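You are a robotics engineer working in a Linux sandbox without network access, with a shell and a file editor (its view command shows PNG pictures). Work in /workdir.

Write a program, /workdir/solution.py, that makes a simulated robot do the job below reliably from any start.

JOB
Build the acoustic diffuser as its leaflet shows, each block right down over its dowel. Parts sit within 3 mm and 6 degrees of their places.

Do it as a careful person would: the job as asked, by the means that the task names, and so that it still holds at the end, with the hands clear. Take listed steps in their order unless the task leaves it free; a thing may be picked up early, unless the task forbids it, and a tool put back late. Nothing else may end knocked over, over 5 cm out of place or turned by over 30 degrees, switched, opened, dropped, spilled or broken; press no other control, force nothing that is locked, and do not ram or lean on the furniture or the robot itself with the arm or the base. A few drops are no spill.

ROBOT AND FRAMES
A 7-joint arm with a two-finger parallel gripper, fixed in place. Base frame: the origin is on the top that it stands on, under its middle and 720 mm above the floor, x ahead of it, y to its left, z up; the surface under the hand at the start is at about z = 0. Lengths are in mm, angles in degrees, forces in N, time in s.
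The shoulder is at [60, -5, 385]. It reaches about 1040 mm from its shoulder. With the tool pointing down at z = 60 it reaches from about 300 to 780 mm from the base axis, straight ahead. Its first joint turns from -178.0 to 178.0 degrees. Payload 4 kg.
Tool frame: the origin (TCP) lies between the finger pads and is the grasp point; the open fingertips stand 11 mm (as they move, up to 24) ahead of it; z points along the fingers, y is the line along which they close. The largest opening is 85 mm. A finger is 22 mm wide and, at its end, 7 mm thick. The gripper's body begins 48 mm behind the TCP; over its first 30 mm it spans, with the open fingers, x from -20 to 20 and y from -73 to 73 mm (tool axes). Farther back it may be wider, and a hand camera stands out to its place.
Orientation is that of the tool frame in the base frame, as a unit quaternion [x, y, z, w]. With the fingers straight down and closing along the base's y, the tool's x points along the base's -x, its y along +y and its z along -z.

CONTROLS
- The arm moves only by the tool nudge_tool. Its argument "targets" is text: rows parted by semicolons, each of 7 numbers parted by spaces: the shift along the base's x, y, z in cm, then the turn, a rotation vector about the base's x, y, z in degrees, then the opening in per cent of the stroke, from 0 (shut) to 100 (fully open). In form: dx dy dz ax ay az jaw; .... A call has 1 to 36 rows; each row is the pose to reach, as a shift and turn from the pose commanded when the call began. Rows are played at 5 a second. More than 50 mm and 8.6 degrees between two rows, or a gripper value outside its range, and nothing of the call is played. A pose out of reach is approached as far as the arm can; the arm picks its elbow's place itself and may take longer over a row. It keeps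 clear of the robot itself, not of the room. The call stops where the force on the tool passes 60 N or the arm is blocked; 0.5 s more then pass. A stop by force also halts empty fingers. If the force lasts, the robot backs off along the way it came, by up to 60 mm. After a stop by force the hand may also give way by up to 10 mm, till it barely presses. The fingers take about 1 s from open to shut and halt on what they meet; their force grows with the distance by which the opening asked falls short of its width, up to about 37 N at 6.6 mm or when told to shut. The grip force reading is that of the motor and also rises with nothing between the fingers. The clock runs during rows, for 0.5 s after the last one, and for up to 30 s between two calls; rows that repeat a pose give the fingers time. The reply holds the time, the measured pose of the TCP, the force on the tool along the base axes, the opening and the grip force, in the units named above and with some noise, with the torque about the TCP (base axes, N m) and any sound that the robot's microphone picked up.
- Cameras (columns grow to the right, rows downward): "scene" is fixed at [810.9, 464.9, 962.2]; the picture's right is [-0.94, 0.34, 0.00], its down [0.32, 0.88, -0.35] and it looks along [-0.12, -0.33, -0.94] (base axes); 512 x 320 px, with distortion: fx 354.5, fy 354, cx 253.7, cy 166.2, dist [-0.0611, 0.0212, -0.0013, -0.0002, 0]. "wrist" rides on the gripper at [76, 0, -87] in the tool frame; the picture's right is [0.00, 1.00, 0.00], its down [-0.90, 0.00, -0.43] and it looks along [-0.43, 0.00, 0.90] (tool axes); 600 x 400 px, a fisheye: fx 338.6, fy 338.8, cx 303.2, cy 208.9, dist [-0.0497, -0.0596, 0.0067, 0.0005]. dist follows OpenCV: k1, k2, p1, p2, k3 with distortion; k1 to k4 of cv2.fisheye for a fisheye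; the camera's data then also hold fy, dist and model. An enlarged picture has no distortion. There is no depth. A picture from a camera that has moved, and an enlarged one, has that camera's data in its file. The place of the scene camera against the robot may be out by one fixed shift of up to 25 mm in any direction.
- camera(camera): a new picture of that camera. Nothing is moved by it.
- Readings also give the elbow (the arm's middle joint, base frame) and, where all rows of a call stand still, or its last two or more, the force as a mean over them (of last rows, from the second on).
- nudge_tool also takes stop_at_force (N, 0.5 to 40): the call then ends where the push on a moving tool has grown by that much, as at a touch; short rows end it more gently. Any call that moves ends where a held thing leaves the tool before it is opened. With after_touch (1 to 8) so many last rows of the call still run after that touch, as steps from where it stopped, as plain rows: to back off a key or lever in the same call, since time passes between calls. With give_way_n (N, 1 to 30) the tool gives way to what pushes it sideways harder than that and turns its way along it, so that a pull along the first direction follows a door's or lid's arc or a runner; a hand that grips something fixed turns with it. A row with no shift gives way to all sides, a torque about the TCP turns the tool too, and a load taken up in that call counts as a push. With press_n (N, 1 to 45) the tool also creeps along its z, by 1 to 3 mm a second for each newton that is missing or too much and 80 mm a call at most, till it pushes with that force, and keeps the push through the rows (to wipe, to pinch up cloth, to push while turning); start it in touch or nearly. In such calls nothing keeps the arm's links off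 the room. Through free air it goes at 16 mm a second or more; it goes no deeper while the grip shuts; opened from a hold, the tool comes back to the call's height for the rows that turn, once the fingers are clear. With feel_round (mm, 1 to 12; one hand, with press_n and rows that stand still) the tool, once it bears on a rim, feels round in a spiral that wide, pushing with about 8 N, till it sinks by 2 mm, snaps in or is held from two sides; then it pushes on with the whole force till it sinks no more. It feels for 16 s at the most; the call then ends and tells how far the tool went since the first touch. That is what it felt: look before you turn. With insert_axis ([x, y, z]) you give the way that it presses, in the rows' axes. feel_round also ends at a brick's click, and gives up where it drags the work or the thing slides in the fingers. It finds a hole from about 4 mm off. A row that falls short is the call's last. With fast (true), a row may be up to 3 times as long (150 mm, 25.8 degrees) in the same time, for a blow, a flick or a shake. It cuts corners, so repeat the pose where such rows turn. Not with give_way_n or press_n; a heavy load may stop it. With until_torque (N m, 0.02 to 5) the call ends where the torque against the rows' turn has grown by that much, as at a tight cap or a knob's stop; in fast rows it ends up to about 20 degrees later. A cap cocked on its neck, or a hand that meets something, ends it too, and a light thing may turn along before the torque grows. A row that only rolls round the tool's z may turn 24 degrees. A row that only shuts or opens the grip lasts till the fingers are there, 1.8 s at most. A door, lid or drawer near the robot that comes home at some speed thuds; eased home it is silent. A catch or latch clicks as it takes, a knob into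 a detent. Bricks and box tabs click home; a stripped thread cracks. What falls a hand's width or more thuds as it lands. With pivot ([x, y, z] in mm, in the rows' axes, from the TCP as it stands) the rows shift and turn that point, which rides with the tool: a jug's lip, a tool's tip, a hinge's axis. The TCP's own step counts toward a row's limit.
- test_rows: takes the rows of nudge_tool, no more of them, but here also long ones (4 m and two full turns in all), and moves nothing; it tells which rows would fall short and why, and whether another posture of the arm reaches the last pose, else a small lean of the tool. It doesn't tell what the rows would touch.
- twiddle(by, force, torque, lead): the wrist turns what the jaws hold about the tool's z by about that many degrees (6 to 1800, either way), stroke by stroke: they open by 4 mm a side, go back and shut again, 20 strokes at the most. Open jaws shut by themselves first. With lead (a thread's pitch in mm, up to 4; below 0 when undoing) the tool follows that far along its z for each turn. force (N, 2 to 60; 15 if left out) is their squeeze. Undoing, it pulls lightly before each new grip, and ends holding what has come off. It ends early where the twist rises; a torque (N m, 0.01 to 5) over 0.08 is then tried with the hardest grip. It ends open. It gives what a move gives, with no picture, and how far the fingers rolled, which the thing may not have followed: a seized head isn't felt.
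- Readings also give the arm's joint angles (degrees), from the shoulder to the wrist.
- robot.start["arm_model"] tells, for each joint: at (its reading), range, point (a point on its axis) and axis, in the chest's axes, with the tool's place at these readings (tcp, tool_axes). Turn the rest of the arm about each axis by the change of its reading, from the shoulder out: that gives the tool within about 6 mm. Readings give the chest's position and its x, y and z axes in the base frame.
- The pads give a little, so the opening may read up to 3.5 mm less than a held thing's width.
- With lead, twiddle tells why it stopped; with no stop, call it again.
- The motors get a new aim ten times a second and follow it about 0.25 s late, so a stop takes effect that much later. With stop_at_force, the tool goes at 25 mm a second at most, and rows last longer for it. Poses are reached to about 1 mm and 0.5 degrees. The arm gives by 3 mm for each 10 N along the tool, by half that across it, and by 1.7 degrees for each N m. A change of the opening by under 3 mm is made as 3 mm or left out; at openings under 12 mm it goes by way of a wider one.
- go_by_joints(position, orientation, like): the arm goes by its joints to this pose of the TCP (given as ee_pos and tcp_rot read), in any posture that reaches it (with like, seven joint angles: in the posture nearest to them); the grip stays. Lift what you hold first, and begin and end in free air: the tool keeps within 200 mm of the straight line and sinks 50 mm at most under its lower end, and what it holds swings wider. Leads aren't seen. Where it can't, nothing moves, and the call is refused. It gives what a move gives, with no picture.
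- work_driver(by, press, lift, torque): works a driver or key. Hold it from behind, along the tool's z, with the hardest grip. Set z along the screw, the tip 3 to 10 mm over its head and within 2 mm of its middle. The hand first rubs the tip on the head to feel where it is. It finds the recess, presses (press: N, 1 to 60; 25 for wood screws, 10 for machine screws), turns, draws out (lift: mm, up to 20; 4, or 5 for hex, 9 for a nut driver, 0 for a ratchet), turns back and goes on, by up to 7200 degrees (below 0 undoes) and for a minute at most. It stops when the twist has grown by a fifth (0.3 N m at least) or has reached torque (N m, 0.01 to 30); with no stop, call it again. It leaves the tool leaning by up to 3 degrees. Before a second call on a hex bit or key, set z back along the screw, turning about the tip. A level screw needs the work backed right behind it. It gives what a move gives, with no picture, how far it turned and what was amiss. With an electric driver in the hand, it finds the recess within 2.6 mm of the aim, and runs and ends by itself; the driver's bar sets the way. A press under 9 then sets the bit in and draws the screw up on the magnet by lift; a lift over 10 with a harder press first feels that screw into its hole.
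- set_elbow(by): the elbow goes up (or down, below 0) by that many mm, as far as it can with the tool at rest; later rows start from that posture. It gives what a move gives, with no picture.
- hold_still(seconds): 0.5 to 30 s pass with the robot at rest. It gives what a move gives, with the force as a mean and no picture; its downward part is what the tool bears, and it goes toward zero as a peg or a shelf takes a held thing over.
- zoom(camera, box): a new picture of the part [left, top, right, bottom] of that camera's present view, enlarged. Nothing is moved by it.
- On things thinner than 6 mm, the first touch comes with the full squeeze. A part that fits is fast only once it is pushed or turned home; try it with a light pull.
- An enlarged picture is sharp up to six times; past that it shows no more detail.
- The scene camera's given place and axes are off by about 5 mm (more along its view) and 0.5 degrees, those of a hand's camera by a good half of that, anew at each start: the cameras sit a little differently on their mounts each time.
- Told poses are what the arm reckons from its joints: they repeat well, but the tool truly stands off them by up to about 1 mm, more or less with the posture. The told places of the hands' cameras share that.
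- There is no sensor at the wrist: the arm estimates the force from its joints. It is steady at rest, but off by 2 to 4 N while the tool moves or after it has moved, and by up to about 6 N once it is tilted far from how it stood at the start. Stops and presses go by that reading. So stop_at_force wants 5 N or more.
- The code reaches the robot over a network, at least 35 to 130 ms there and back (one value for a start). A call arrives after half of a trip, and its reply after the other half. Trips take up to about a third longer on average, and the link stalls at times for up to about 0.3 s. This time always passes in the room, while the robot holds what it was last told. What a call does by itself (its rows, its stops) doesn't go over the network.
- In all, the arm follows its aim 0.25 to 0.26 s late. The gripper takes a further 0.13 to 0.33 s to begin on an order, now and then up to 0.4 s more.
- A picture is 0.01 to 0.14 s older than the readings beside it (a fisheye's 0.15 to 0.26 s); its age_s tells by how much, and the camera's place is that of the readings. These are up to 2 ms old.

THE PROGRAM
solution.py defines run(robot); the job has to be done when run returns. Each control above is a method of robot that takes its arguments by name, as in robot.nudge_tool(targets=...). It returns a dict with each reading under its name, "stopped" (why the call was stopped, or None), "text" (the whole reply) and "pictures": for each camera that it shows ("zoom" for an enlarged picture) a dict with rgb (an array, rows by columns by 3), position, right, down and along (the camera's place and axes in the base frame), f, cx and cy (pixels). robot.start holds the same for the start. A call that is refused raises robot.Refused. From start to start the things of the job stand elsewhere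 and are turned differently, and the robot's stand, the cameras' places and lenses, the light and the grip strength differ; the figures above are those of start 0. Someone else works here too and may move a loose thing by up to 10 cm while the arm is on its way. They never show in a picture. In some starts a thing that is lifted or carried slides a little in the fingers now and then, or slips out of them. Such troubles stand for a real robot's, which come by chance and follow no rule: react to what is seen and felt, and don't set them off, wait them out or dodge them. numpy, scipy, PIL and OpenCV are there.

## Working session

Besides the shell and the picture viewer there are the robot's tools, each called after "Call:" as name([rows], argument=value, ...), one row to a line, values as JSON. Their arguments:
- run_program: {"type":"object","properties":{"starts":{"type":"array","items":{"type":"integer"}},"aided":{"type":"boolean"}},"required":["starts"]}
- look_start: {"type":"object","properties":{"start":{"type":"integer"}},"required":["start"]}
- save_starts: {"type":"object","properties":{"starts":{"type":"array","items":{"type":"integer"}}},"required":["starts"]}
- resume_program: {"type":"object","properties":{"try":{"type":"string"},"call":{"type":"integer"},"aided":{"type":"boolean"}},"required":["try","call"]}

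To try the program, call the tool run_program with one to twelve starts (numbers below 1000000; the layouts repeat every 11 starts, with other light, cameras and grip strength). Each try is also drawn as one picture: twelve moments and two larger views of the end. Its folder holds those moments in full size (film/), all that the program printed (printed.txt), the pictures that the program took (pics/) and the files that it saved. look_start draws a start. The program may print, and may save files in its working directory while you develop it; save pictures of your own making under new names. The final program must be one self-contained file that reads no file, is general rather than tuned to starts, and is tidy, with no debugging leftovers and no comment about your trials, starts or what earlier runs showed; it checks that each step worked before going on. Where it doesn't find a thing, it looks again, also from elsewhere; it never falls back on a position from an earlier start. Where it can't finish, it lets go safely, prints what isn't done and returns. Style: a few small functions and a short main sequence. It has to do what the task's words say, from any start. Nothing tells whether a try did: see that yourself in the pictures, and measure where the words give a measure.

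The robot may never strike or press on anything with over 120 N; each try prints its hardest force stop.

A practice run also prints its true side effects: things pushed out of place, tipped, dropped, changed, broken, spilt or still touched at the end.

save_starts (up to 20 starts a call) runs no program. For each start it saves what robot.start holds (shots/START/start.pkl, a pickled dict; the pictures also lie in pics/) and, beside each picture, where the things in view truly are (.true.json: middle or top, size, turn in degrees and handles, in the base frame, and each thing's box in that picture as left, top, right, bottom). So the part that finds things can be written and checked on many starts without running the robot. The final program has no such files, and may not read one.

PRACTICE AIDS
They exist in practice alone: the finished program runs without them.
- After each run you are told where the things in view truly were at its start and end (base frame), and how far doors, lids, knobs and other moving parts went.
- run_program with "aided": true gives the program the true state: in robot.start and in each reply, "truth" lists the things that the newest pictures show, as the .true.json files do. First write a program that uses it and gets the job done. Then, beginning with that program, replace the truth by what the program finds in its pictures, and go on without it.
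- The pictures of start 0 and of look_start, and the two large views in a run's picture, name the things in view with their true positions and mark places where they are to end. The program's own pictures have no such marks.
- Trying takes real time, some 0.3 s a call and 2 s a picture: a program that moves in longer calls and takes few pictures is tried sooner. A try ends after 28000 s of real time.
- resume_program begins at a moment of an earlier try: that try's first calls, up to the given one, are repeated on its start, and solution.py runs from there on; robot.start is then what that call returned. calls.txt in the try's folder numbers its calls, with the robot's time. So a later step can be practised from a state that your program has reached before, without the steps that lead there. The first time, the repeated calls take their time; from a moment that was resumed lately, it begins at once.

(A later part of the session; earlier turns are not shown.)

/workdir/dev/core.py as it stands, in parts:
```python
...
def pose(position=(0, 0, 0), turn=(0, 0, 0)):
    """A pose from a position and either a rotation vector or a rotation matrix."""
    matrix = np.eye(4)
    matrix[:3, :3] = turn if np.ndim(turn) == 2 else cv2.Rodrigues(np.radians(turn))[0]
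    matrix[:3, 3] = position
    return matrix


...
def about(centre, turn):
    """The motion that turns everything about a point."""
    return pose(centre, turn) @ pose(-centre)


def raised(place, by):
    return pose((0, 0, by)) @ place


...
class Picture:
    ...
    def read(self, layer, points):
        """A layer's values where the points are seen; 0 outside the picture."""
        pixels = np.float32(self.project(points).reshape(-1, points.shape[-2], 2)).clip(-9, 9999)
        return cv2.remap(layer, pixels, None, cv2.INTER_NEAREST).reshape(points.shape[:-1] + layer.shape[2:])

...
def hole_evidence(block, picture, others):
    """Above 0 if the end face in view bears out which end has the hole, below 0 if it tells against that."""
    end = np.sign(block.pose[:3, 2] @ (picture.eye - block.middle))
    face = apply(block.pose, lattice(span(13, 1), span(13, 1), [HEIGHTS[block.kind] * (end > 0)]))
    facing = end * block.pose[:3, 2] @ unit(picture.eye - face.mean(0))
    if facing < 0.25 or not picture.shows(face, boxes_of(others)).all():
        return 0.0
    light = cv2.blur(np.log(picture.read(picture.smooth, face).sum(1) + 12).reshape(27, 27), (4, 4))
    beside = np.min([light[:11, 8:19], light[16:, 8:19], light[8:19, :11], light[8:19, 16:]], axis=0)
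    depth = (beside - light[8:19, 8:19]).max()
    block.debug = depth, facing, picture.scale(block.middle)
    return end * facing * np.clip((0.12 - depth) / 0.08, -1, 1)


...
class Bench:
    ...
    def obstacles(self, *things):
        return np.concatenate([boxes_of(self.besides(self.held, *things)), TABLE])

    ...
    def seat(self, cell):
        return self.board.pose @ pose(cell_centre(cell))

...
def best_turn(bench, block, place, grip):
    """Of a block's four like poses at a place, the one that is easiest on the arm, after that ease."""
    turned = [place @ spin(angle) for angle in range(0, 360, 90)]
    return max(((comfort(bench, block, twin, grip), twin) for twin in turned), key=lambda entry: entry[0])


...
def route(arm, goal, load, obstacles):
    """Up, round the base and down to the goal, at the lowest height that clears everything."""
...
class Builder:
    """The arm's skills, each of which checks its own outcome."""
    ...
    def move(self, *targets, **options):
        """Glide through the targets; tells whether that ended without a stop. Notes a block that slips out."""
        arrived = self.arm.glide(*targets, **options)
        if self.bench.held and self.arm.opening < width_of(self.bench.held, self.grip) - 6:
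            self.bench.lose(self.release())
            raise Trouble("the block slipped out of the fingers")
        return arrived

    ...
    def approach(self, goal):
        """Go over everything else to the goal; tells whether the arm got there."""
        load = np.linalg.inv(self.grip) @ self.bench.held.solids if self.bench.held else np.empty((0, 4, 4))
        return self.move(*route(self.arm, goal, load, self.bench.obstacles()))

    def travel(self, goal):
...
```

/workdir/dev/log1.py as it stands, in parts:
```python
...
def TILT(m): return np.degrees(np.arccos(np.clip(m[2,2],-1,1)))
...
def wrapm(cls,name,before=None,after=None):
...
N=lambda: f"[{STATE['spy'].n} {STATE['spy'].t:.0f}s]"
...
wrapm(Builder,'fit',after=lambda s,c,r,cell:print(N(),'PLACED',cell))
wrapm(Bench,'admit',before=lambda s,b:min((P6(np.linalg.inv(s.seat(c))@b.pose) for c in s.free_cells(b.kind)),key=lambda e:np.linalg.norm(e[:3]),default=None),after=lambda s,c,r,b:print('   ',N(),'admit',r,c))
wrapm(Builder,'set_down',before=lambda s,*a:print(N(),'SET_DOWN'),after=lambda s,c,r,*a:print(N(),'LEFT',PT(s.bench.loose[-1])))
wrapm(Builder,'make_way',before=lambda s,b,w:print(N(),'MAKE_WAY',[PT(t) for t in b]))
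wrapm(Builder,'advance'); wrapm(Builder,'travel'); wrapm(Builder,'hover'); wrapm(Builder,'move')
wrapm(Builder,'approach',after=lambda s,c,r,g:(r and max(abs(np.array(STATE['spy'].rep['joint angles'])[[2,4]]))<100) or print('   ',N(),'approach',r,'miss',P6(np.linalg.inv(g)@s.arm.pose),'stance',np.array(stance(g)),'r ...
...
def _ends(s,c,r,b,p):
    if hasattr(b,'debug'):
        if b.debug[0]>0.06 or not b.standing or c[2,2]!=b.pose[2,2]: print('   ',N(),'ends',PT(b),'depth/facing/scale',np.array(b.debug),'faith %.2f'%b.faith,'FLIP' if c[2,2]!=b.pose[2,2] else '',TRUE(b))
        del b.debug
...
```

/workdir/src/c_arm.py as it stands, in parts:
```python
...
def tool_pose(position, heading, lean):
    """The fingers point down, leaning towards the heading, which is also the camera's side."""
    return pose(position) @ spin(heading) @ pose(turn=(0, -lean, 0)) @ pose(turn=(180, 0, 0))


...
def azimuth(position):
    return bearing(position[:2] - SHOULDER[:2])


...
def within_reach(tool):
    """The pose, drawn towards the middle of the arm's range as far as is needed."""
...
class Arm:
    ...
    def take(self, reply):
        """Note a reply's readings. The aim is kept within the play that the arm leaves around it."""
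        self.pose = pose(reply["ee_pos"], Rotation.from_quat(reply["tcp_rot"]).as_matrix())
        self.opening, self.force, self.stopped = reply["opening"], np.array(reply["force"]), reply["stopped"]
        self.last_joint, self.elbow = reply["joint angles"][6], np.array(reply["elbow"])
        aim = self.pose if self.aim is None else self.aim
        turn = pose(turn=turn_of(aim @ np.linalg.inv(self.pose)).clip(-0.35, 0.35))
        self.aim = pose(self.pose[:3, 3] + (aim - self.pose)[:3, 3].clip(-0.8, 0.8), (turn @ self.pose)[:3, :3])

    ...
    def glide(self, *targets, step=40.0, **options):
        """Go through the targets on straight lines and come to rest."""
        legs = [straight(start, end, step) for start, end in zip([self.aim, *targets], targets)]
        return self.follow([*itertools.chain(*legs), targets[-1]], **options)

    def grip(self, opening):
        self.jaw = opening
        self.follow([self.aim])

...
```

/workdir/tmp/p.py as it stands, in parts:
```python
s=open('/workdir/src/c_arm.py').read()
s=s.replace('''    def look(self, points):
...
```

```bash
cd /workdir && cat runs/015_start14/log.txt
```

```text
up True 223.8 [452.8, 203.4, 449.9] [68.7  0.3] [56.3, 20.4, 43.7, 78.1, 165.8, -86.9, -125.0] [149.0, 121.0, 777.8] None
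joints 234.3 [452.8, 203.8, 450.2] [27.4 15.1] [17.0, 7.6, -11.9, 92.4, 2.0, 65.1, -1.8] [112.8, 11.1, 801.9] None
time: 234.3
ee_pos: [452.8, 203.8, 450.2]
tcp_rot: [0.963, 0.235, 0.128, -0.031]
force: [-1.1, -0.1, -1.2]
ft_torque: [0.18, -0.36, -0.22]
opening: 47.7
grip_force: 0.1
joint angles: [17.0, 7.6, -11.9, 92.4, 2.0, 65.1, -1.8]
elbow: [112.8, 11.1, 801.9]
chest position: [0.1, -0.2, 384.8]
chest axes: [[1.0, 0.0, 0.0], [0.0, 1.0, 0.0], [0.0, 0.0, 1.0]]
--- 600 30 0 60 56.917719617399825
arc True 237.0 [579.5, 299.7, 269.8] [30.  59.9] [38.2, 35.7, 11.5, 128.7, 6.3, -44.2, -10.0] [256.9, 148.1, 726.0] None
down True 238.4 [579.5, 299.8, 170.4] [30. 60.] [37.2, 53.0, 10.0, 128.1, 3.5, -60.8, -9.5] [331.0, 199.1, 637.2] None
up True 240.8 [579.0, 300.0, 450.7] [29.9 59.9] [34.8, 11.2, 5.9, 116.4, 11.8, -7.7, -12.4] [131.0, 42.0, 797.0] None
joints 245.7 [579.8, 300.5, 450.0] [29.8 15.1] [30.8, 29.1, 1.8, 61.5, -1.0, 74.3, 0.6] [239.1, 99.8, 751.9] None
--- 600 30 20 45 121.10774237758892
arc True 247.9 [579.4, 299.8, 269.6] [49.9 44.9] [-8.4, 38.4, -40.3, 112.3, -13.2, -3.6, 46.9] [313.8, -45.0, 716.9] None
down True 249.3 [579.1, 299.9, 169.8] [49.9 45. ] [-7.8, 53.4, -40.2, 114.9, -10.2, -18.4, 52.5] [390.9, -52.1, 639.0] None
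up True 251.7 [579.0, 299.9, 450.6] [49.9 45. ] [-8.0, 19.0, -36.5, 96.6, -16.4, 27.9, 38.9] [191.0, -25.0, 784.0] None
joints 254.8 [579.4, 299.9, 449.5] [30.2 15.1] [30.9, 29.2, 2.2, 61.5, -1.5, 74.3, 1.3] [238.9, 101.0, 752.0] None
--- 500 30 -30 60 25.24580259194397
arc True 257.6 [492.9, 250.2, 270.5] [-0.1 60. ] [102.3, 55.6, 70.7, 135.7, 2.0, -19.9, -65.3] [-5.0, 345.0, 617.1] None
down True 259.0 [492.8, 250.0, 170.0] [-0.1 60. ] [97.6, 72.7, 59.3, 135.0, -6.4, -30.1, -73.8] [15.0, 401.0, 505.2] None
up True 264.5 [492.8, 250.0, 450.1] [-0.  59.9] [67.4, 7.2, 12.2, 121.7, -97.9, -44.7, 63.6] [86.0, 47.9, 802.5] None
joints 272.1 [492.6, 249.6, 450.2] [30.  14.9] [23.6, 15.3, -8.3, 82.5, 2.6, 67.5, -1.9] [163.0, 39.0, 791.0] None
--- 700 30 60 60 107.38834425405105
arc True 275.1 [666.2, 349.8, 270.2] [89.8 60.1] [-15.0, 70.6, -56.3, 66.8, -10.7, 46.0, 90.3] [440.1, -110.9, 529.0] None
down True 276.5 [666.2, 350.3, 170.0] [89.8 60.1] [-14.7, 80.5, -55.5, 66.4, -8.6, 41.2, 97.2] [459.2, -112.8, 459.0] None
up True 279.0 [665.8, 349.9, 449.9] [89.8 60. ] [-12.8, 56.8, -57.3, 55.5, -12.6, 61.1, 76.4] [399.2, -85.1, 619.9] None
joints 283.5 [665.8, 350.7, 449.9] [30. 15.] [34.3, 49.1, 19.9, 25.0, -16.6, 92.0, 4.2] [327.0, 175.1, 658.9] None
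--- 600 30 5 45 102.13205079658911
arc True 286.4 [579.7, 299.8, 270.4] [35.1 44.9] [9.8, 32.1, -23.8, 115.8, -28.0, -11.9, 39.7] [279.1, 32.0, 742.0] None
down True 287.8 [579.3, 300.3, 170.2] [35.1 44.9] [7.4, 47.9, -28.1, 118.5, -18.9, -29.1, 36.8] [368.9, 34.1, 668.9] None
up True 290.1 [579.1, 299.9, 450.6] [35. 45.] [33.8, 12.8, 8.4, 100.8, -20.2, 23.2, 24.1] [140.9, 48.0, 795.1] None
joints 293.5 [579.7, 300.8, 450.2] [30.2 15.1] [32.1, 29.1, 4.3, 61.5, -2.6, 74.3, 1.9] [237.0, 103.9, 752.0] None
--- 450 30 0 35 -5.037808500267545
arc True 295.8 [449.5, 224.4, 270.3] [30.1 35.1] [28.4, 14.8, -1.5, 133.6, -3.9, -3.6, 4.3] [157.0, 45.9, 792.2] None
down True 297.2 [458.1, 230.1, 169.8] [30.1 35. ] [27.6, 34.0, -2.9, 137.3, -2.9, -26.3, 3.6] [271.0, 104.1, 734.1] None
up True 299.7 [458.3, 229.7, 450.8] [30.1 35. ] [33.0, -2.2, 3.2, 110.9, 0.0, 36.2, 0.3] [49.9, -13.1, 805.0] None
joints 301.9 [458.7, 229.4, 450.0] [30.2 14.9] [13.7, 10.7, -19.5, 89.1, 4.4, 66.0, -3.5] [135.1, 12.0, 799.0] None
--- 700 25 -10 60 162.1878075350333
arc True 304.6 [693.8, 296.2, 270.3] [15.3 60. ] [57.1, 47.5, 40.1, 109.2, 9.8, -27.6, -39.2] [236.1, 259.0, 666.0] None
down True 306.0 [694.2, 295.8, 170.3] [15.4 60. ] [56.7, 61.9, 39.4, 108.8, 3.0, -38.6, -41.4] [270.1, 307.9, 578.9] None
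up True 308.4 [694.5, 295.2, 450.7] [14.9 60. ] [54.4, 25.9, 33.8, 98.5, 17.1, 0.5, -33.6] [174.2, 147.9, 762.0] None
joints 313.7 [694.3, 295.6, 450.2] [24.9 14.9] [28.2, 49.3, 15.5, 24.3, -13.0, 92.3, 3.3] [345.0, 146.2, 658.0] None
--- 600 30 100 45 48.394233142046915
arc True 317.7 [579.5, 299.5, 270.0] [130.1  45.2] [3.9, 64.3, -23.0, 44.2, -20.6, 92.4, 114.9] [437.9, 20.0, 570.1] None
down True 319.0 [579.3, 299.6, 169.3] [130.   45.2] [4.2, 71.3, -20.7, 47.5, -20.6, 84.2, 121.3] [456.8, 23.2, 522.0] None
up True 321.4 [540.2, 277.8, 450.3] [130.1  45.1] [2.1, 50.8, -25.6, 39.5, -23.9, 107.0, 104.2] [384.2, 6.1, 653.1] None
joints 327.5 [540.3, 277.6, 449.7] [30.1 15. ] [27.3, 22.7, -4.2, 71.8, 2.1, 70.5, -1.3] [206.0, 69.9, 772.9] None
--- 500 30 0 -45 -38.13129018702841
arc True 330.1 [423.7, 209.7, 270.2] [ 30.1 -44.9] [28.6, 56.6, -3.0, 57.3, 1.6, 111.0, -1.2] [371.2, 163.0, 617.0] None
down True 331.4 [467.1, 234.7, 169.6] [ 29.9 -44.9] [29.1, 72.1, -2.3, 41.5, 1.7, 111.3, -0.7] [412.1, 190.0, 513.8] None
up True 334.4 [210.9, 86.9, 449.9] [ 30.  -44.7] [25.3, 14.4, -5.5, 98.7, 0.4, 111.7, -1.1] [156.1, 39.1, 793.0] None
joints 337.2 [211.5, 87.6, 450.2] [29.9 15.1] [26.4, -31.5, -1.2, 120.5, -1.1, 75.9, 2.5] [-135.0, -103.1, 743.0] None
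--- 600 30 90 -45 83.19825761991444
arc True 341.2 [579.3, 300.1, 269.7] [120.  -44.9] [51.0, 56.6, 2.6, 57.4, 39.9, 85.4, 60.3] [285.0, 270.2, 616.0] None
down True 342.5 [579.4, 300.0, 169.1] [120. -45.] [51.2, 64.4, 2.9, 60.2, 40.4, 77.4, 53.3] [302.0, 292.0, 566.9] None
up True 344.9 [579.1, 300.2, 450.5] [119.9 -44.9] [50.9, 50.3, 3.3, 36.7, 41.3, 105.4, 78.4] [268.0, 248.1, 653.0] None
joints 349.5 [580.0, 299.6, 449.6] [29.9 15.1] [32.2, 29.1, 4.5, 61.5, -2.8, 74.3, 1.9] [236.9, 105.0, 752.0] None
--- 450 40 -20 45 -24.691397983943773
arc True 352.9 [408.2, 292.0, 269.6] [19.8 45. ] [96.2, 26.0, 52.0, 139.4, -13.9, -15.4, -19.7] [47.1, 189.2, 760.9] None
down True 354.2 [427.3, 308.4, 169.4] [19.8 45. ] [79.9, 45.0, 33.8, 138.2, -9.8, -33.9, -32.3] [119.2, 293.9, 680.1] None
up True 359.8 [428.4, 309.1, 450.4] [19.9 45. ] [-18.9, 11.0, -83.3, 113.9, -117.9, -44.7, 100.3] [126.0, -34.0, 798.9] None
joints 369.1 [427.7, 309.0, 449.7] [40.3 15. ] [34.3, 12.5, -6.9, 86.3, 1.6, 66.3, -1.0] [138.1, 45.9, 796.1] None
```

```bash
cd /workdir && python3 - <<'EOF'
def sub(f,a,b):
    s=open(f).read(); assert s.count(a)==1,(f,a,s.count(a)); open(f,'w').write(s.replace(a,b))
sub('src/c_arm.py','''        self.last_joint, self.elbow = reply["joint angles"][6], np.array(reply["elbow"])
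''','''        self.last_joint, self.twisted = reply["joint angles"][6], np.abs(reply["joint angles"][2:5:2]).max() > 90
''')
sub('src/c_arm.py','''    def grip(self, opening):''','''    def untwist(self):
        """Rise high above everything and there take up the plain posture, elbow up and wrist unrolled."""
        self.glide(within_reach(raised(self.aim, 450 - self.aim[2, 3])))
        around = azimuth(self.aim[:3, 3])
        goal = within_reach(tool_pose(self.aim[:3, 3], around, 15))
        with contextlib.suppress(self.robot.Refused):
            self.take(self.robot.go_by_joints(position=goal[:3, 3].tolist(), like=[around, 30, 0, 70, 0, 70, 0],
                                              orientation=Rotation.from_matrix(goal[:3, :3]).as_quat().tolist()))

    def grip(self, opening):''')
sub('src/f_skills.py','''        return self.move(*route(self.arm, goal, load, self.bench.obstacles()))
''','''        if self.arm.twisted:
            self.move(route(self.arm, self.arm.aim, load, self.bench.obstacles())[0])
            self.arm.untwist()
        return self.move(*route(self.arm, goal, load, self.bench.obstacles()))
''')
sub('src/b_vision.py','np.clip((0.12 - depth) / 0.08, -1, 1)','np.clip((0.22 - depth) / 0.12, -1, 1)')
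sub('dev/log1.py',"wrapm(Builder,'advance');","wrapm(Arm,'untwist',before=lambda s:print(N(),'UNTWIST',STATE['spy'].rep['joint angles']),after=lambda s,c,r:print('    ->',STATE['spy'].rep['joint angles']))\nwrapm(Builder,'advance');")
sub('dev/log1.py',"if b.debug[0]>0.06 or not b.standing or","if b.debug[0]>0.06 or TILT(b.pose)>5 or")
sub('dev/log1.py',"after=lambda s,c,r,b:print('   ',N(),'admit',r,c))","after=lambda s,c,r,b:print('   ',N(),'admit',r,c) if r or abs(c[:3]).max()<20 else 0)")
EOF
cat > dev/drops.py <<'EOF'

# ======== development: self-made drops, to exercise the recovery ========
_hover=Builder.hover; DROP={'rng':None,'count':0}
def hover(self,cell):
    if DROP['rng'] is None: DROP['rng']=np.random.default_rng(int(abs(self.bench.board.pose[0,3])*1000)%100000+SEED)
    rng=DROP['rng']
    if rng.random()<RATE and DROP['count']<MOST:
        DROP['count']+=1; bench,arm=self.bench,self.arm
        goal=best_turn(bench,bench.held,bench.seat(cell),self.grip)[1]
        path=route(arm,raised(goal,150)@self.grip,np.linalg.inv(self.grip)@bench.held.solids,bench.obstacles())[:-1]
        k=len(path) if rng.random()<OVER else 1+int(rng.random()**2*len(path))
        self.move(*path[:k])
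        turn=np.r_[rng.normal(0,TUMBLE,2),0]
        self.move(within_reach(about(arm.aim[:3,3],turn)@arm.aim))
        print(N(),'*** DROP',bench.held.kind,arm.aim[:3,3],turn,k,len(path))
        arm.grip(60); arm.grip(0); self.move(arm.aim)
    return _hover(self,cell)
Builder.hover=hover
EOF
echo "SEED,RATE,MOST,OVER,TUMBLE=1,0.3,4,0.25,8" > tmp/cfg.py
cat src/[a-z]_*.py > dev/core.py; dev/build.sh dev/log1.py dev/drops.py tmp/cfg.py
cat > dev/sum.sh <<'EOF'
#!/bin/bash
# brief log
for r in "$@"; do echo "== $r"; grep -v "align err\|board True\|hold True\|feel\|admit True\|INSERT\|suspects\|thud\|held thing left\|^    \[12 \|gone \[\] new \[\] moved \[\]\|PICK.*truetilt 0$\|slipped\|SURVEY" runs/$r/log.txt | cut -c1-${W:-200} | awk '/PLACED/{p++; next} {if(p) print "  ..placed x" p; p=0; print} END{if(p) print "  ..placed x" p}'; done
EOF
chmod +x dev/sum.sh
```

```text
(no output)
```

Call:
run_program(starts=[14,22,24,26], aided=true)

```text
start 14: the program ran to its end; ended at 1076 s after 371 calls; force stops 0; side effects: none; picture: runs/016_start14/film.png
truly, at the start (base frame, mm): diffuser board middle [637.0, 147.0, 17.0], turned 134.0 degrees; short diffuser block middle [764.0, 202.0, 15.0], turned 156.0 degrees; short diffuser block middle [733.0, 293.0, 15.0], turned -34.0 degrees; short diffuser block middle [841.0, 121.0, 15.0], turned 163.0 degrees; low diffuser block middle [747.0, 429.0, 28.0], turned 126.0 degrees; low diffuser block middle [734.0, 30.0, 28.0], turned 89.0 degrees; low diffuser block middle [455.0, 204.0, 28.0], turned 158.0 degrees; medium diffuser block middle [542.0, 284.0, 40.0], turned 137.0 degrees; medium diffuser block middle [786.0, -25.0, 40.0], turned 142.0 degrees; medium diffuser block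 middle [506.0, 239.0, 40.0], turned 138.0 degrees; tall diffuser block middle [673.0, -18.0, 53.0], turned 166.0 degrees; tall diffuser block middle [389.0, 275.0, 53.0], turned 116.0 degrees; tall diffuser block middle [725.0, -87.0, 53.0], turned 124.0 degrees; diffuser leaflet middle [466.0, -40.0, 133.0], turned 137.0 degrees
truly, at the end (base frame, mm): diffuser board middle [637.0, 147.0, 17.0], turned 134.0 degrees; short diffuser block middle [521.0, 71.0, 19.0], turned -36.0 degrees; short diffuser block middle [590.0, 184.0, 35.0], turned -46.0 degrees; short diffuser block middle [700.0, 127.0, 35.0], turned -136.0 degrees; low diffuser block middle [747.0, 429.0, 28.0], turned 126.0 degrees; low diffuser block middle [734.0, 30.0, 28.0], turned 89.0 degrees; low diffuser block middle [455.0, 204.0, 28.0], turned 158.0 degrees; medium diffuser block middle [542.0, 284.0, 40.0], turned 137.0 degrees; medium diffuser block middle [786.0, -25.0, 40.0], turned 142.0 degrees; medium diffuser block middle [506.0, 239.0, 40.0], turned 138.0 degrees; tall diffuser block middle [673.0, -18.0, 53.0], turned 166.0 degrees; tall diffuser block middle [389.0, 275.0, 53.0], turned 116.0 degrees; tall diffuser block middle [725.0, -87.0, 53.0], turned 124.0 degrees; diffuser leaflet middle [466.0, -40.0, 133.0], turned 137.0 degrees

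start 22: the program ran to its end; ended at 1068 s after 354 calls; force stops 0; side effects: none; picture: runs/016_start22/film.png
truly, at the start (base frame, mm): diffuser board middle [737.0, 255.0, 17.0], turned 134.0 degrees; short diffuser block middle [821.0, 116.0, 15.0], turned 118.0 degrees; short diffuser block middle [535.0, 276.0, 15.0], turned -139.0 degrees; short diffuser block middle [846.0, 48.0, 15.0], turned 115.0 degrees; low diffuser block middle [637.0, 366.0, 28.0], turned 48.0 degrees; low diffuser block middle [704.0, 109.0, 28.0], turned 151.0 degrees; low diffuser block middle [468.0, 324.0, 28.0], turned 148.0 degrees; medium diffuser block middle [491.0, 190.0, 40.0], turned -54.0 degrees; medium diffuser block middle [782.0, -31.0, 40.0], turned -92.0 degrees; medium diffuser block middle [373.0, 168.0, 40.0], turned 22.0 degrees; tall diffuser block middle [615.0, 52.0, 53.0], turned 159.0 degrees; tall diffuser block middle [355.0, 248.0, 53.0], turned -175.0 degrees; tall diffuser block middle [704.0, -57.0, 53.0], turned 148.0 degrees; red jumper plug middle [387.0, 461.0, 7.0], turned 135.0 degrees; red jumper plug middle [362.0, 486.0, 7.0], turned 135.0 degrees; white jumper plug middle [420.0, 428.0, 7.0], turned 135.0 degrees
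truly, at the end (base frame, mm): diffuser board middle [737.0, 255.0, 17.0], turned 134.0 degrees; short diffuser block middle [800.0, 235.0, 35.0], turned 134.0 degrees; short diffuser block middle [565.0, 74.0, 15.0], turned 35.0 degrees; short diffuser block middle [691.0, 291.0, 35.0], turned 44.0 degrees; low diffuser block middle [637.0, 366.0, 28.0], turned 48.0 degrees; low diffuser block middle [704.0, 109.0, 28.0], turned 151.0 degrees; low diffuser block middle [468.0, 324.0, 28.0], turned 148.0 degrees; medium diffuser block middle [491.0, 190.0, 40.0], turned -54.0 degrees; medium diffuser block middle [782.0, -31.0, 40.0], turned -92.0 degrees; medium diffuser block middle [373.0, 168.0, 40.0], turned 22.0 degrees; tall diffuser block middle [615.0, 52.0, 53.0], turned 159.0 degrees; tall diffuser block middle [355.0, 248.0, 53.0], turned -175.0 degrees; tall diffuser block middle [704.0, -57.0, 53.0], turned 148.0 degrees

start 24: the program ran to its end; ended at 1345 s after 631 calls; force stops 0; side effects: none; picture: runs/016_start24/film.png
truly, at the start (base frame, mm): diffuser board middle [734.0, 226.0, 17.0], turned 49.0 degrees; short diffuser block middle [686.0, 25.0, 15.0], turned -34.0 degrees; short diffuser block middle [645.0, 353.0, 15.0], turned -18.0 degrees; short diffuser block middle [877.0, -5.0, 15.0], turned 146.0 degrees; low diffuser block middle [593.0, 443.0, 28.0], turned -91.0 degrees; low diffuser block middle [723.0, -30.0, 28.0], turned 126.0 degrees; low diffuser block middle [501.0, 363.0, 28.0], turned -134.0 degrees; medium diffuser block middle [552.0, 286.0, 40.0], turned 101.0 degrees; medium diffuser block middle [809.0, -36.0, 40.0], turned 132.0 degrees; medium diffuser block middle [464.0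, 217.0, 40.0], turned 178.0 degrees; tall diffuser block middle [621.0, 77.0, 53.0], turned 128.0 degrees; tall diffuser block middle [369.0, 263.0, 53.0], turned -53.0 degrees; tall diffuser block middle [768.0, -113.0, 53.0], turned -126.0 degrees; diffuser leaflet middle [477.0, -63.0, 133.0], turned 130.0 degrees
truly, at the end (base frame, mm): diffuser board middle [734.0, 226.0, 17.0], turned 49.0 degrees; short diffuser block middle [720.0, 161.0, 35.0], turned -40.0 degrees; short diffuser block middle [686.0, 242.0, 35.0], turned -41.0 degrees; short diffuser block middle [767.0, 276.0, 35.0], turned 139.0 degrees; low diffuser block middle [716.0, 216.0, 48.0], turned -41.0 degrees; low diffuser block middle [737.0, 301.0, 48.0], turned 49.0 degrees; low diffuser block middle [771.0, 220.0, 48.0], turned -131.0 degrees; medium diffuser block middle [660.0, 213.0, 60.0], turned 139.0 degrees; medium diffuser block middle [745.0, 191.0, 60.0], turned -131.0 degrees; medium diffuser block middle [741.0, 246.0, 60.0], turned -131.0 degrees; tall diffuser block middle [796.0, 250.0, 73.0], turned 139.0 degrees; tall diffuser block middle [690.0, 187.0, 73.0], turned -131.0 degrees; tall diffuser block middle [712.0, 271.0, 73.0], turned -131.0 degrees

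start 26: the program ran to its end; ended at 755 s after 399 calls; force stops 0; side effects: none; picture: runs/016_start26/film.png
truly, at the start (base frame, mm): diffuser board middle [602.0, 112.0, 17.0], turned 57.0 degrees; short diffuser block middle [804.0, 110.0, 15.0], turned 124.0 degrees; short diffuser block middle [694.0, 279.0, 15.0], turned -55.0 degrees; short diffuser block middle [855.0, -5.0, 15.0], turned 117.0 degrees; low diffuser block middle [670.0, 354.0, 28.0], turned 153.0 degrees; low diffuser block middle [746.0, 31.0, 28.0], turned 120.0 degrees; low diffuser block middle [511.0, 373.0, 28.0], turned 155.0 degrees; medium diffuser block middle [554.0, 272.0, 40.0], turned 147.0 degrees; medium diffuser block middle [773.0, -63.0, 40.0], turned -101.0 degrees; medium diffuser block middle [468.0, 175.0, 40.0], turned 148.0 degrees; tall diffuser block middle [648.0, -61.0, 53.0], turned 133.0 degrees; tall diffuser block middle [382.0, 257.0, 53.0], turned -83.0 degrees; tall diffuser block middle [700.0, -33.0, 53.0], turned 136.0 degrees; diffuser leaflet middle [432.0, -70.0, 133.0], turned 135.0 degrees
truly, at the end (base frame, mm): diffuser board middle [602.0, 112.0, 17.0], turned 57.0 degrees; short diffuser block middle [627.0, 166.0, 35.0], turned 148.0 degrees; short diffuser block middle [597.0, 46.0, 35.0], turned -122.0 degrees; short diffuser block middle [552.0, 121.0, 35.0], turned -32.0 degrees; low diffuser block middle [639.0, 111.0, 48.0], turned 57.0 degrees; low diffuser block middle [594.0, 187.0, 48.0], turned 57.0 degrees; low diffuser block middle [585.0, 100.0, 48.0], turned 57.0 degrees; medium diffuser block middle [618.0, 79.0, 60.0], turned 148.0 degrees; medium diffuser block middle [531.0,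 88.0, 60.0], turned -123.0 degrees; medium diffuser block middle [606.0, 133.0, 60.0], turned -32.0 degrees; tall diffuser block middle [564.0, 67.0, 73.0], turned 58.0 degrees; tall diffuser block middle [660.0, 145.0, 73.0], turned -33.0 degrees; tall diffuser block middle [573.0, 153.0, 73.0], turned 148.0 degrees; diffuser leaflet middle [432.0, -71.0, 133.0], turned 135.0 degrees
```

```bash
cd /workdir; dev/sum.sh 016_start14 016_start22
```

```text
== 016_start14
  ..placed x1
[39 61s] *** DROP short [697.18 124.73 204.94] [-2.94  7.91  0.  ] 5 5
    TRUE tilted short  [521.0, 71.0, 19.0] -36.0 90
    [57 97s] fallen m 0.39 short(677.3,115.2,24.2/-38 tilt 94) err [ 87.3  -68.84 -10.78] truetilt 0
    [63 121s] fallen m 0.37 short(655.3,81.0,16.3/-43 tilt 95) err [  65.29 -102.98  -18.68] truetilt 0
    [69 145s] fallen m 0.51 short(654.1,217.0,7.7/123 tilt 97) err [ 64.13  32.97 -27.32] truetilt 0
    [83 185s] fallen m 0.32 short(597.4,112.0,18.7/-60 tilt 68) err [  7.36 -72.01 -16.28] truetilt 0
[90 210s] UNTWIST [-25.2, 57.3, -94.9, 104.1, 55.6, 58.4, 3.4]
    -> [32.6, 13.3, -5.6, 85.1, 1.4, 67.0, -0.9]
  ..placed x1
    [124 276s] fallen m 0.38 short(652.0,86.6,20.4/-40 tilt 93) err [-48.03 -40.42 -14.6 ] truetilt 0
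    [130 301s] fallen m 0.38 short(664.8,173.1,19.3/44 tilt 69) err [-35.23  46.09 -15.74] truetilt 0
    [133 319s] approach True miss [-0.08 -0.06  0.01 -0.19 -0.05  0.21] stance [-3.72 48.  ] roll -0 J [-26.1, 24.6, -29.1, 125.0, 143.6, 19.3, -139.6]
[135 320s] UNTWIST [-26.1, 24.6, -29.1, 125.0, 143.6, 19.3, -139.6]
    -> [-8.3, 22.5, -7.1, 72.4, 3.4, 70.1, -2.6]
    [139 335s] fallen m 0.29 short(813.2,-50.7,93.3/82 tilt 96) err [ 113.16 -177.73   58.31] truetilt 0
    [153 374s] fallen m 0.33 short(613.3,125.4,21.4/130 tilt 91) err [ 23.34 -58.6  -13.58] truetilt 0
[161 403s] TROUBLE in advance: no short block is to be seen
    [173 437s] fallen m 0.43 short(658.7,79.3,21.5/-14 tilt 59) err [-41.27 -47.73 -13.54] truetilt 0
    [179 462s] fallen m 0.45 short(663.9,173.5,19.9/50 tilt 70) err [-36.14  46.51 -15.1 ] truetilt 0
    [182 480s] approach True miss [-0.74 -0.41  0.17  0.13 -0.3  -0.26] stance [-3.7 48. ] roll -0 J [-38.4, 30.0, -46.7, 123.9, 128.7, 25.5, -120.2]
[184 481s] UNTWIST [-38.4, 30.0, -46.6, 123.8, 128.7, 25.6, -120.2]
    -> [-4.5, 22.9, -1.0, 71.3, 0.3, 70.7, 0.0]
    [188 491s] fallen m 0.26 short(860.2,-53.0,128.5/-140 tilt 90) err [ 160.21 -180.02   93.52] truetilt 0
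    [202 529s] fallen m 0.30 short(597.4,111.6,18.3/-59 tilt 68) err [  7.43 -72.45 -16.75] truetilt 0
    [216 571s] fallen m 0.50 short(536.2,20.2,130.7/-42 tilt 87) err [ 15.25 -50.77 111.74] truetilt 90
    [216 571s] fallen m 0.46 short(509.5,38.5,64.1/-83 tilt 82) err [-11.52 -32.53  45.08] truetilt 90
[216 571s] TROUBLE in advance: no short block is to be seen
    [228 613s] fallen m 0.40 short(656.7,87.6,20.8/-118 tilt 52) err [-43.31 -39.42 -14.18] truetilt 0
    [234 638s] fallen m 0.40 short(660.2,165.0,27.2/-131 tilt 35) err [-39.77  38.05  -7.79] truetilt 0
    [237 655s] approach True miss [-0.29 -0.1   0.37  0.34 -0.21 -0.08] stance [-4.37 48.  ] roll -0 J [-29.9, 24.6, -32.5, 126.1, 143.3, 19.9, -138.3]
[239 656s] UNTWIST [-29.9, 24.6, -32.5, 126.1, 143.3, 19.9, -138.2]
REFUSED go_by_joints it found no way there; nothing moved {'position': [604.511255243649, -41.49553003347516, 450.0], 'like': [np.float64(-4.357912184655361), 30, 0, 70, 0, 70, 0], 'orientation': [0.9
    -> [40.7, 5.9, 50.3, 113.6, 153.6, -16.2, -154.4]
    [241 662s] approach True miss [-0.22 -0.14 -0.24  0.04 -0.33 -0.26] stance [55.63 33.  ] roll 69 J [-21.1, 57.1, 17.4, 42.6, 132.3, -82.4, -86.7]
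    [242 662s] fallen m 0.31 short(812.8,-49.1,95.8/83 tilt 97) err [ 112.75 -176.14   60.79] truetilt 0
[243 672s] UNTWIST [-21.0, 57.0, 17.4, 42.6, 132.3, -82.4, -86.7]
    -> [-7.1, 45.1, 20.9, 33.6, -16.5, 87.8, 5.5]
    [259 717s] fallen m 0.32 short(597.2,112.4,18.5/-71 tilt 68) err [  7.2  -71.64 -16.47] truetilt 0
[267 747s] TROUBLE in advance: no short block is to be seen
    [279 781s] fallen m 0.42 short(655.5,87.3,22.1/-119 tilt 51) err [-44.48 -39.69 -12.92] truetilt 0
[284 802s] UNTWIST [-79.2, 64.6, -93.8, 125.6, 67.2, 30.7, -0.1]
    -> [-20.4, 7.8, -24.4, 92.6, 4.1, 65.3, -3.6]
    [288 814s] fallen m 0.41 short(662.6,163.2,25.6/-34 tilt 40) err [-37.43  36.18  -9.41] truetilt 0
    [294 835s] fallen m 0.31 short(858.1,-55.5,74.4/-144 tilt 89) err [ 158.08 -182.53   39.36] truetilt 0
[295 844s] UNTWIST [-23.5, 66.4, 46.3, 39.8, 93.0, -99.8, -73.0]
REFUSED go_by_joints it found no way there; nothing moved {'position': [715.7745240727307, -203.01383756962957, 450.0], 'like': [np.float64(-17.201412234683428), 30, 0, 70, 0, 70, 0], 'orientation': [
    -> [-27.8, 58.7, 45.3, 26.2, 92.8, -108.1, -89.2]
    [297 851s] approach True miss [ 0.29 -0.11 -0.07 -0.14 -0.36  0.18] stance [70.94 28.  ] roll 45 J [41.6, 49.7, 57.2, 67.9, 111.8, -78.6, -94.2]
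[299 852s] UNTWIST [41.6, 49.7, 57.2, 67.9, 111.8, -78.6, -94.1]
    -> [32.9, 41.7, 20.4, 40.4, -15.1, 84.4, 6.1]
    [313 895s] fallen m 0.32 short(597.6,112.3,18.8/-62 tilt 68) err [  7.57 -71.67 -16.25] truetilt 0
[321 920s] TROUBLE in advance: no short block is to be seen
    [333 954s] fallen m 0.40 short(655.6,86.1,20.5/-122 tilt 48) err [-44.36 -40.87 -14.52] truetilt 0
    [339 978s] fallen m 0.42 short(659.0,166.6,25.5/-23 tilt 58) err [-40.95  39.58  -9.52] truetilt 0
    [345 1000s] fallen m 0.47 short(654.9,216.2,31.5/57 tilt 79) err [64.87 32.22 -3.46] truetilt 0
    [345 1000s] fallen m 0.44 short(631.4,185.9,78.9/124 tilt 75) err [41.37  1.92 43.85] truetilt 0
    [359 1045s] fallen m 0.36 short(595.8,111.1,19.2/-60 tilt 64) err [  5.77 -72.89 -15.84] truetilt 0
[367 1070s] TROUBLE in advance: no short block is to be seen
Not done, 10 blocks are not set: no short block is to be seen.
END cpu 298
== 016_start22
  ..placed x2
[56 93s] *** DROP short [654.86 213.88 201.8 ] [-5.71 19.94  0.  ] 7 8
[63 106s] UNTWIST [37.4, 76.8, 91.6, 24.9, -70.4, 114.6, -50.5]
    -> [13.2, 15.2, -9.5, 82.8, 3.2, 67.2, -2.6]
    TRUE tilted short  [565.0, 74.0, 15.0] 35.0 180
    [77 139s] fallen m 0.28 short(746.1,184.2,21.1/-134 tilt 39) err [-53.86 -50.84 -13.85] truetilt 0
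    [80 157s] approach True miss [-0.28  0.24  0.14 -0.03  0.28 -0.07] stance [25.27 48.  ] roll -0 J [8.3, 21.2, -21.1, 129.3, 157.9, 19.3, -155.4]
[82 158s] UNTWIST [8.4, 21.2, -21.1, 129.3, 157.9, 19.3, -155.3]
    -> [20.4, 19.5, -7.1, 76.8, 3.1, 68.7, -2.1]
    [86 174s] fallen m 0.52 short(723.0,315.9,16.1/42 tilt 6) err [ 31.98  24.87 -18.87] truetilt 0
    [86 174s] fallen m 0.38 short(748.6,280.6,69.4/132 tilt 58) err [ 57.62 -10.42  34.4 ] truetilt 0
[99 214s] UNTWIST [19.9, 34.0, 50.8, 116.2, 93.0, -69.7, -49.9]
    -> [1.6, 18.5, -8.9, 78.2, 3.5, 68.3, -2.7]
    [103 227s] fallen m 0.28 short(700.3,218.3,18.9/-48 tilt 88) err [  9.33 -72.71 -16.05] truetilt 0
    [108 254s] approach True miss [ 0.66 -0.31  0.3  -0.04 -0.41  0.11] stance [140.61 -12.  ] roll 110 J [46.8, 56.3, 44.2, 33.5, 155.2, -92.0, -62.6]
    [109 254s] fallen m 0.36 short(767.5,273.1,28.5/118 tilt 57) err [-32.52  38.06  -6.5 ] truetilt 0
[110 262s] UNTWIST [46.8, 56.3, 44.2, 33.5, 155.2, -92.0, -62.6]
    -> [38.1, 35.9, 18.0, 50.8, -12.1, 79.7, 6.4]
[120 294s] TROUBLE in advance: no short block is to be seen
    [129 321s] approach True miss [-0.2   0.02  0.01  0.12  0.14  0.48] stance [76.89 33.  ] roll 69 J [1.5, 49.4, 20.0, 59.8, 130.4, -77.9, -78.4]
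[131 322s] UNTWIST [1.5, 49.3, 20.0, 59.9, 130.4, -77.8, -78.3]
    -> [15.4, 38.9, 19.9, 45.6, -13.9, 82.2, 6.8]
    [135 343s] fallen m 0.45 short(760.5,189.4,10.0/44 tilt 94) err [-39.5  -45.58 -25.  ] truetilt 0
    [140 364s] approach True miss [-0.64 -0.22  0.48  0.06 -0.29  0.58] stance [85.68 48.  ] roll 76 J [-7.5, 56.2, 7.9, 53.5, 126.0, -84.2, -69.7]
    [141 364s] fallen m 0.36 short(752.8,337.3,1.7/-45 tilt 98) err [ 61.78  46.3  -33.3 ] truetilt 0
[142 372s] UNTWIST [-7.4, 56.2, 7.9, 53.6, 126.0, -84.1, -69.7]
    -> [16.5, 40.2, 19.2, 43.0, -14.0, 83.4, 6.0]
    [158 411s] fallen m 0.36 short(762.5,276.5,27.3/74 tilt 57) err [-37.55  41.47  -7.74] truetilt 0
    [172 451s] fallen m 0.62 short(691.1,214.3,-9.0/47 tilt 77) err [  0.08 -76.74 -43.97] truetilt 0
    [172 451s] fallen m 0.39 short(670.4,234.7,97.7/-46 tilt 89) err [-20.6  -56.3   62.72] truetilt 0
[172 451s] TROUBLE in advance: no short block is to be seen
    [184 494s] fallen m 0.27 short(744.4,186.7,20.9/-119 tilt 43) err [-55.58 -48.34 -14.05] truetilt 0
    [187 513s] approach True miss [-0.33  0.17 -0.52  0.01  0.05  0.11] stance [25.41 48.  ] roll -0 J [6.7, 21.0, -23.3, 129.6, 155.4, 19.2, -152.8]
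[189 514s] UNTWIST [6.7, 21.0, -23.3, 129.6, 155.4, 19.2, -152.8]
    -> [19.5, 19.2, -8.4, 77.1, 3.4, 68.9, -2.6]
    [193 530s] fallen m 0.63 short(719.6,316.8,18.8/45 tilt 2) err [ 28.61  25.83 -16.2 ] truetilt 0
    [193 530s] fallen m 0.33 short(752.9,296.9,47.7/-20 tilt 91) err [61.93  5.89 12.75] truetilt 0
    [199 555s] fallen m 0.27 short(973.4,307.8,114.8/-135 tilt 87) err [173.45  72.79  79.76] truetilt 0
    [199 555s] fallen m 0.24 short(959.3,342.5,124.8/-135 tilt 17) err [159.29 107.45  89.81] truetilt 0
    [213 598s] fallen m 0.35 short(759.6,271.6,28.1/-127 tilt 63) err [-40.35  36.56  -6.88] truetilt 0
    [214 609s] approach True miss [-0.45 -0.15  0.44 -0.12 -0.27 -0.02] stance [78.64 28.  ] roll 45 J [31.1, 62.9, 32.4, 24.5, 127.3, -82.0, -119.2]
[216 610s] UNTWIST [31.1, 62.8, 32.4, 24.5, 127.3, -82.0, -119.2]
    -> [37.5, 49.5, 19.2, 23.9, -16.1, 92.6, 4.1]
[229 654s] UNTWIST [-2.2, 27.3, 18.2, 115.5, 99.8, -52.0, -51.9]
    -> [1.0, 18.7, -9.7, 77.9, 3.7, 68.7, -2.9]
    [233 666s] fallen m 0.26 short(701.3,217.7,17.6/137 tilt 92) err [ 10.3  -73.34 -17.45] truetilt 0
[233 666s] TROUBLE in advance: no short block is to be seen
    [242 696s] approach True miss [-0.28 -0.41  0.32  0.01  0.16  0.28] stance [76.89 33.  ] roll 69 J [9.5, 52.1, 39.5, 60.7, 116.5, -85.3, -73.0]
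[244 697s] UNTWIST [9.5, 52.1, 39.5, 60.7, 116.5, -85.2, -73.0]
    -> [15.9, 38.8, 21.5, 45.7, -15.3, 82.3, 7.3]
    [248 715s] fallen m 0.33 short(748.7,188.5,18.8/-125 tilt 39) err [-51.31 -46.46 -16.18] truetilt 0
    [253 738s] approach True miss [-0.22 -0.45  0.36 -0.09 -0.19  0.32] stance [85.7 33. ] roll 69 J [3.5, 55.1, 0.7, 45.8, 145.9, -76.7, -90.4]
    [254 738s] fallen m 0.46 short(748.8,343.7,5.2/101 tilt 75) err [ 57.82  52.69 -29.83] truetilt 0
[255 748s] UNTWIST [3.5, 55.1, 0.7, 45.9, 145.8, -76.7, -90.4]
    -> [22.5, 44.2, 18.7, 35.1, -14.6, 86.8, 5.5]
    [270 786s] approach True miss [-0.11 -0.06 -0.43 -0.22 -0.1   0.11] stance [80.79 48.  ] roll 76 J [-10.0, 55.6, 14.6, 55.7, 120.9, -86.1, -66.4]
    [271 786s] fallen m 0.40 short(763.1,269.0,27.2/-135 tilt 40) err [-36.87  34.05  -7.85] truetilt 0
[272 795s] UNTWIST [-9.9, 55.5, 14.6, 55.8, 120.9, -86.0, -66.4]
    -> [12.4, 39.0, 20.5, 45.5, -14.7, 82.1, 6.9]
    [288 841s] fallen m 0.48 short(692.4,214.0,14.6/134 tilt 75) err [  1.42 -77.   -20.39] truetilt 0
[288 841s] TROUBLE in advance: no short block is to be seen
    [300 876s] fallen m 0.32 short(751.1,190.4,17.8/-128 tilt 36) err [-48.89 -44.63 -17.21] truetilt 0
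    [305 897s] approach True miss [-0.07 -0.03  0.07  0.06 -0.14  0.1 ] stance [85.55 48.  ] roll 76 J [-1.3, 57.7, 24.4, 53.0, 113.4, -90.7, -66.2]
    [306 897s] fallen m 0.47 short(750.3,335.3,3.5/-46 tilt 88) err [ 59.27  44.29 -31.46] truetilt 0
[307 906s] UNTWIST [-1.3, 57.7, 24.4, 53.1, 113.4, -90.6, -66.2]
    -> [16.6, 41.1, 20.4, 41.1, -15.1, 84.6, 6.4]
    [314 938s] approach True miss [ 0.74  0.15 -0.13 -0.22 -0.15  0.29] stance [116.24 -12.  ] roll 110 J [25.9, 53.4, 46.4, 41.6, 154.7, -88.4, -60.7]
    [315 938s] fallen m 0.28 short(772.1,-33.9,104.7/-10 tilt 74) err [ 207.1  -107.95   89.69] truetilt 180
[316 947s] UNTWIST [25.8, 53.4, 46.4, 41.6, 154.7, -88.4, -60.8]
    -> [13.2, 35.5, 16.4, 51.2, -11.2, 79.4, 6.2]
    [332 989s] fallen m 0.35 short(768.5,268.2,25.9/-136 tilt 45) err [-31.5   33.2   -9.11] truetilt 0
    [333 1001s] approach True miss [ 0.13 -0.31 -0.05 -0.13  0.21  0.24] stance [78.64 28.  ] roll 45 J [30.6, 62.6, 30.1, 24.8, 129.0, -81.4, -119.4]
[335 1003s] UNTWIST [30.7, 62.5, 30.1, 24.9, 129.0, -81.3, -119.3]
    -> [37.8, 49.8, 20.7, 23.6, -17.3, 92.9, 4.0]
    [346 1042s] approach True miss [-0.59  0.07 -0.65 -0.02 -0.29  0.19] stance [49.57 48.  ] roll 42 J [-3.2, 27.1, 16.7, 115.4, 100.4, -51.3, -52.2]
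[348 1043s] UNTWIST [-3.2, 27.1, 16.8, 115.4, 100.3, -51.2, -52.2]
    -> [0.2, 18.8, -11.1, 77.9, 4.7, 68.6, -3.7]
    [352 1058s] fallen m 0.31 short(700.4,218.7,15.4/-48 tilt 88) err [  9.42 -72.34 -19.65] truetilt 0
[352 1058s] TROUBLE in advance: no short block is to be seen
Not done, 10 blocks are not set: no short block is to be seen.
END cpu 267
```

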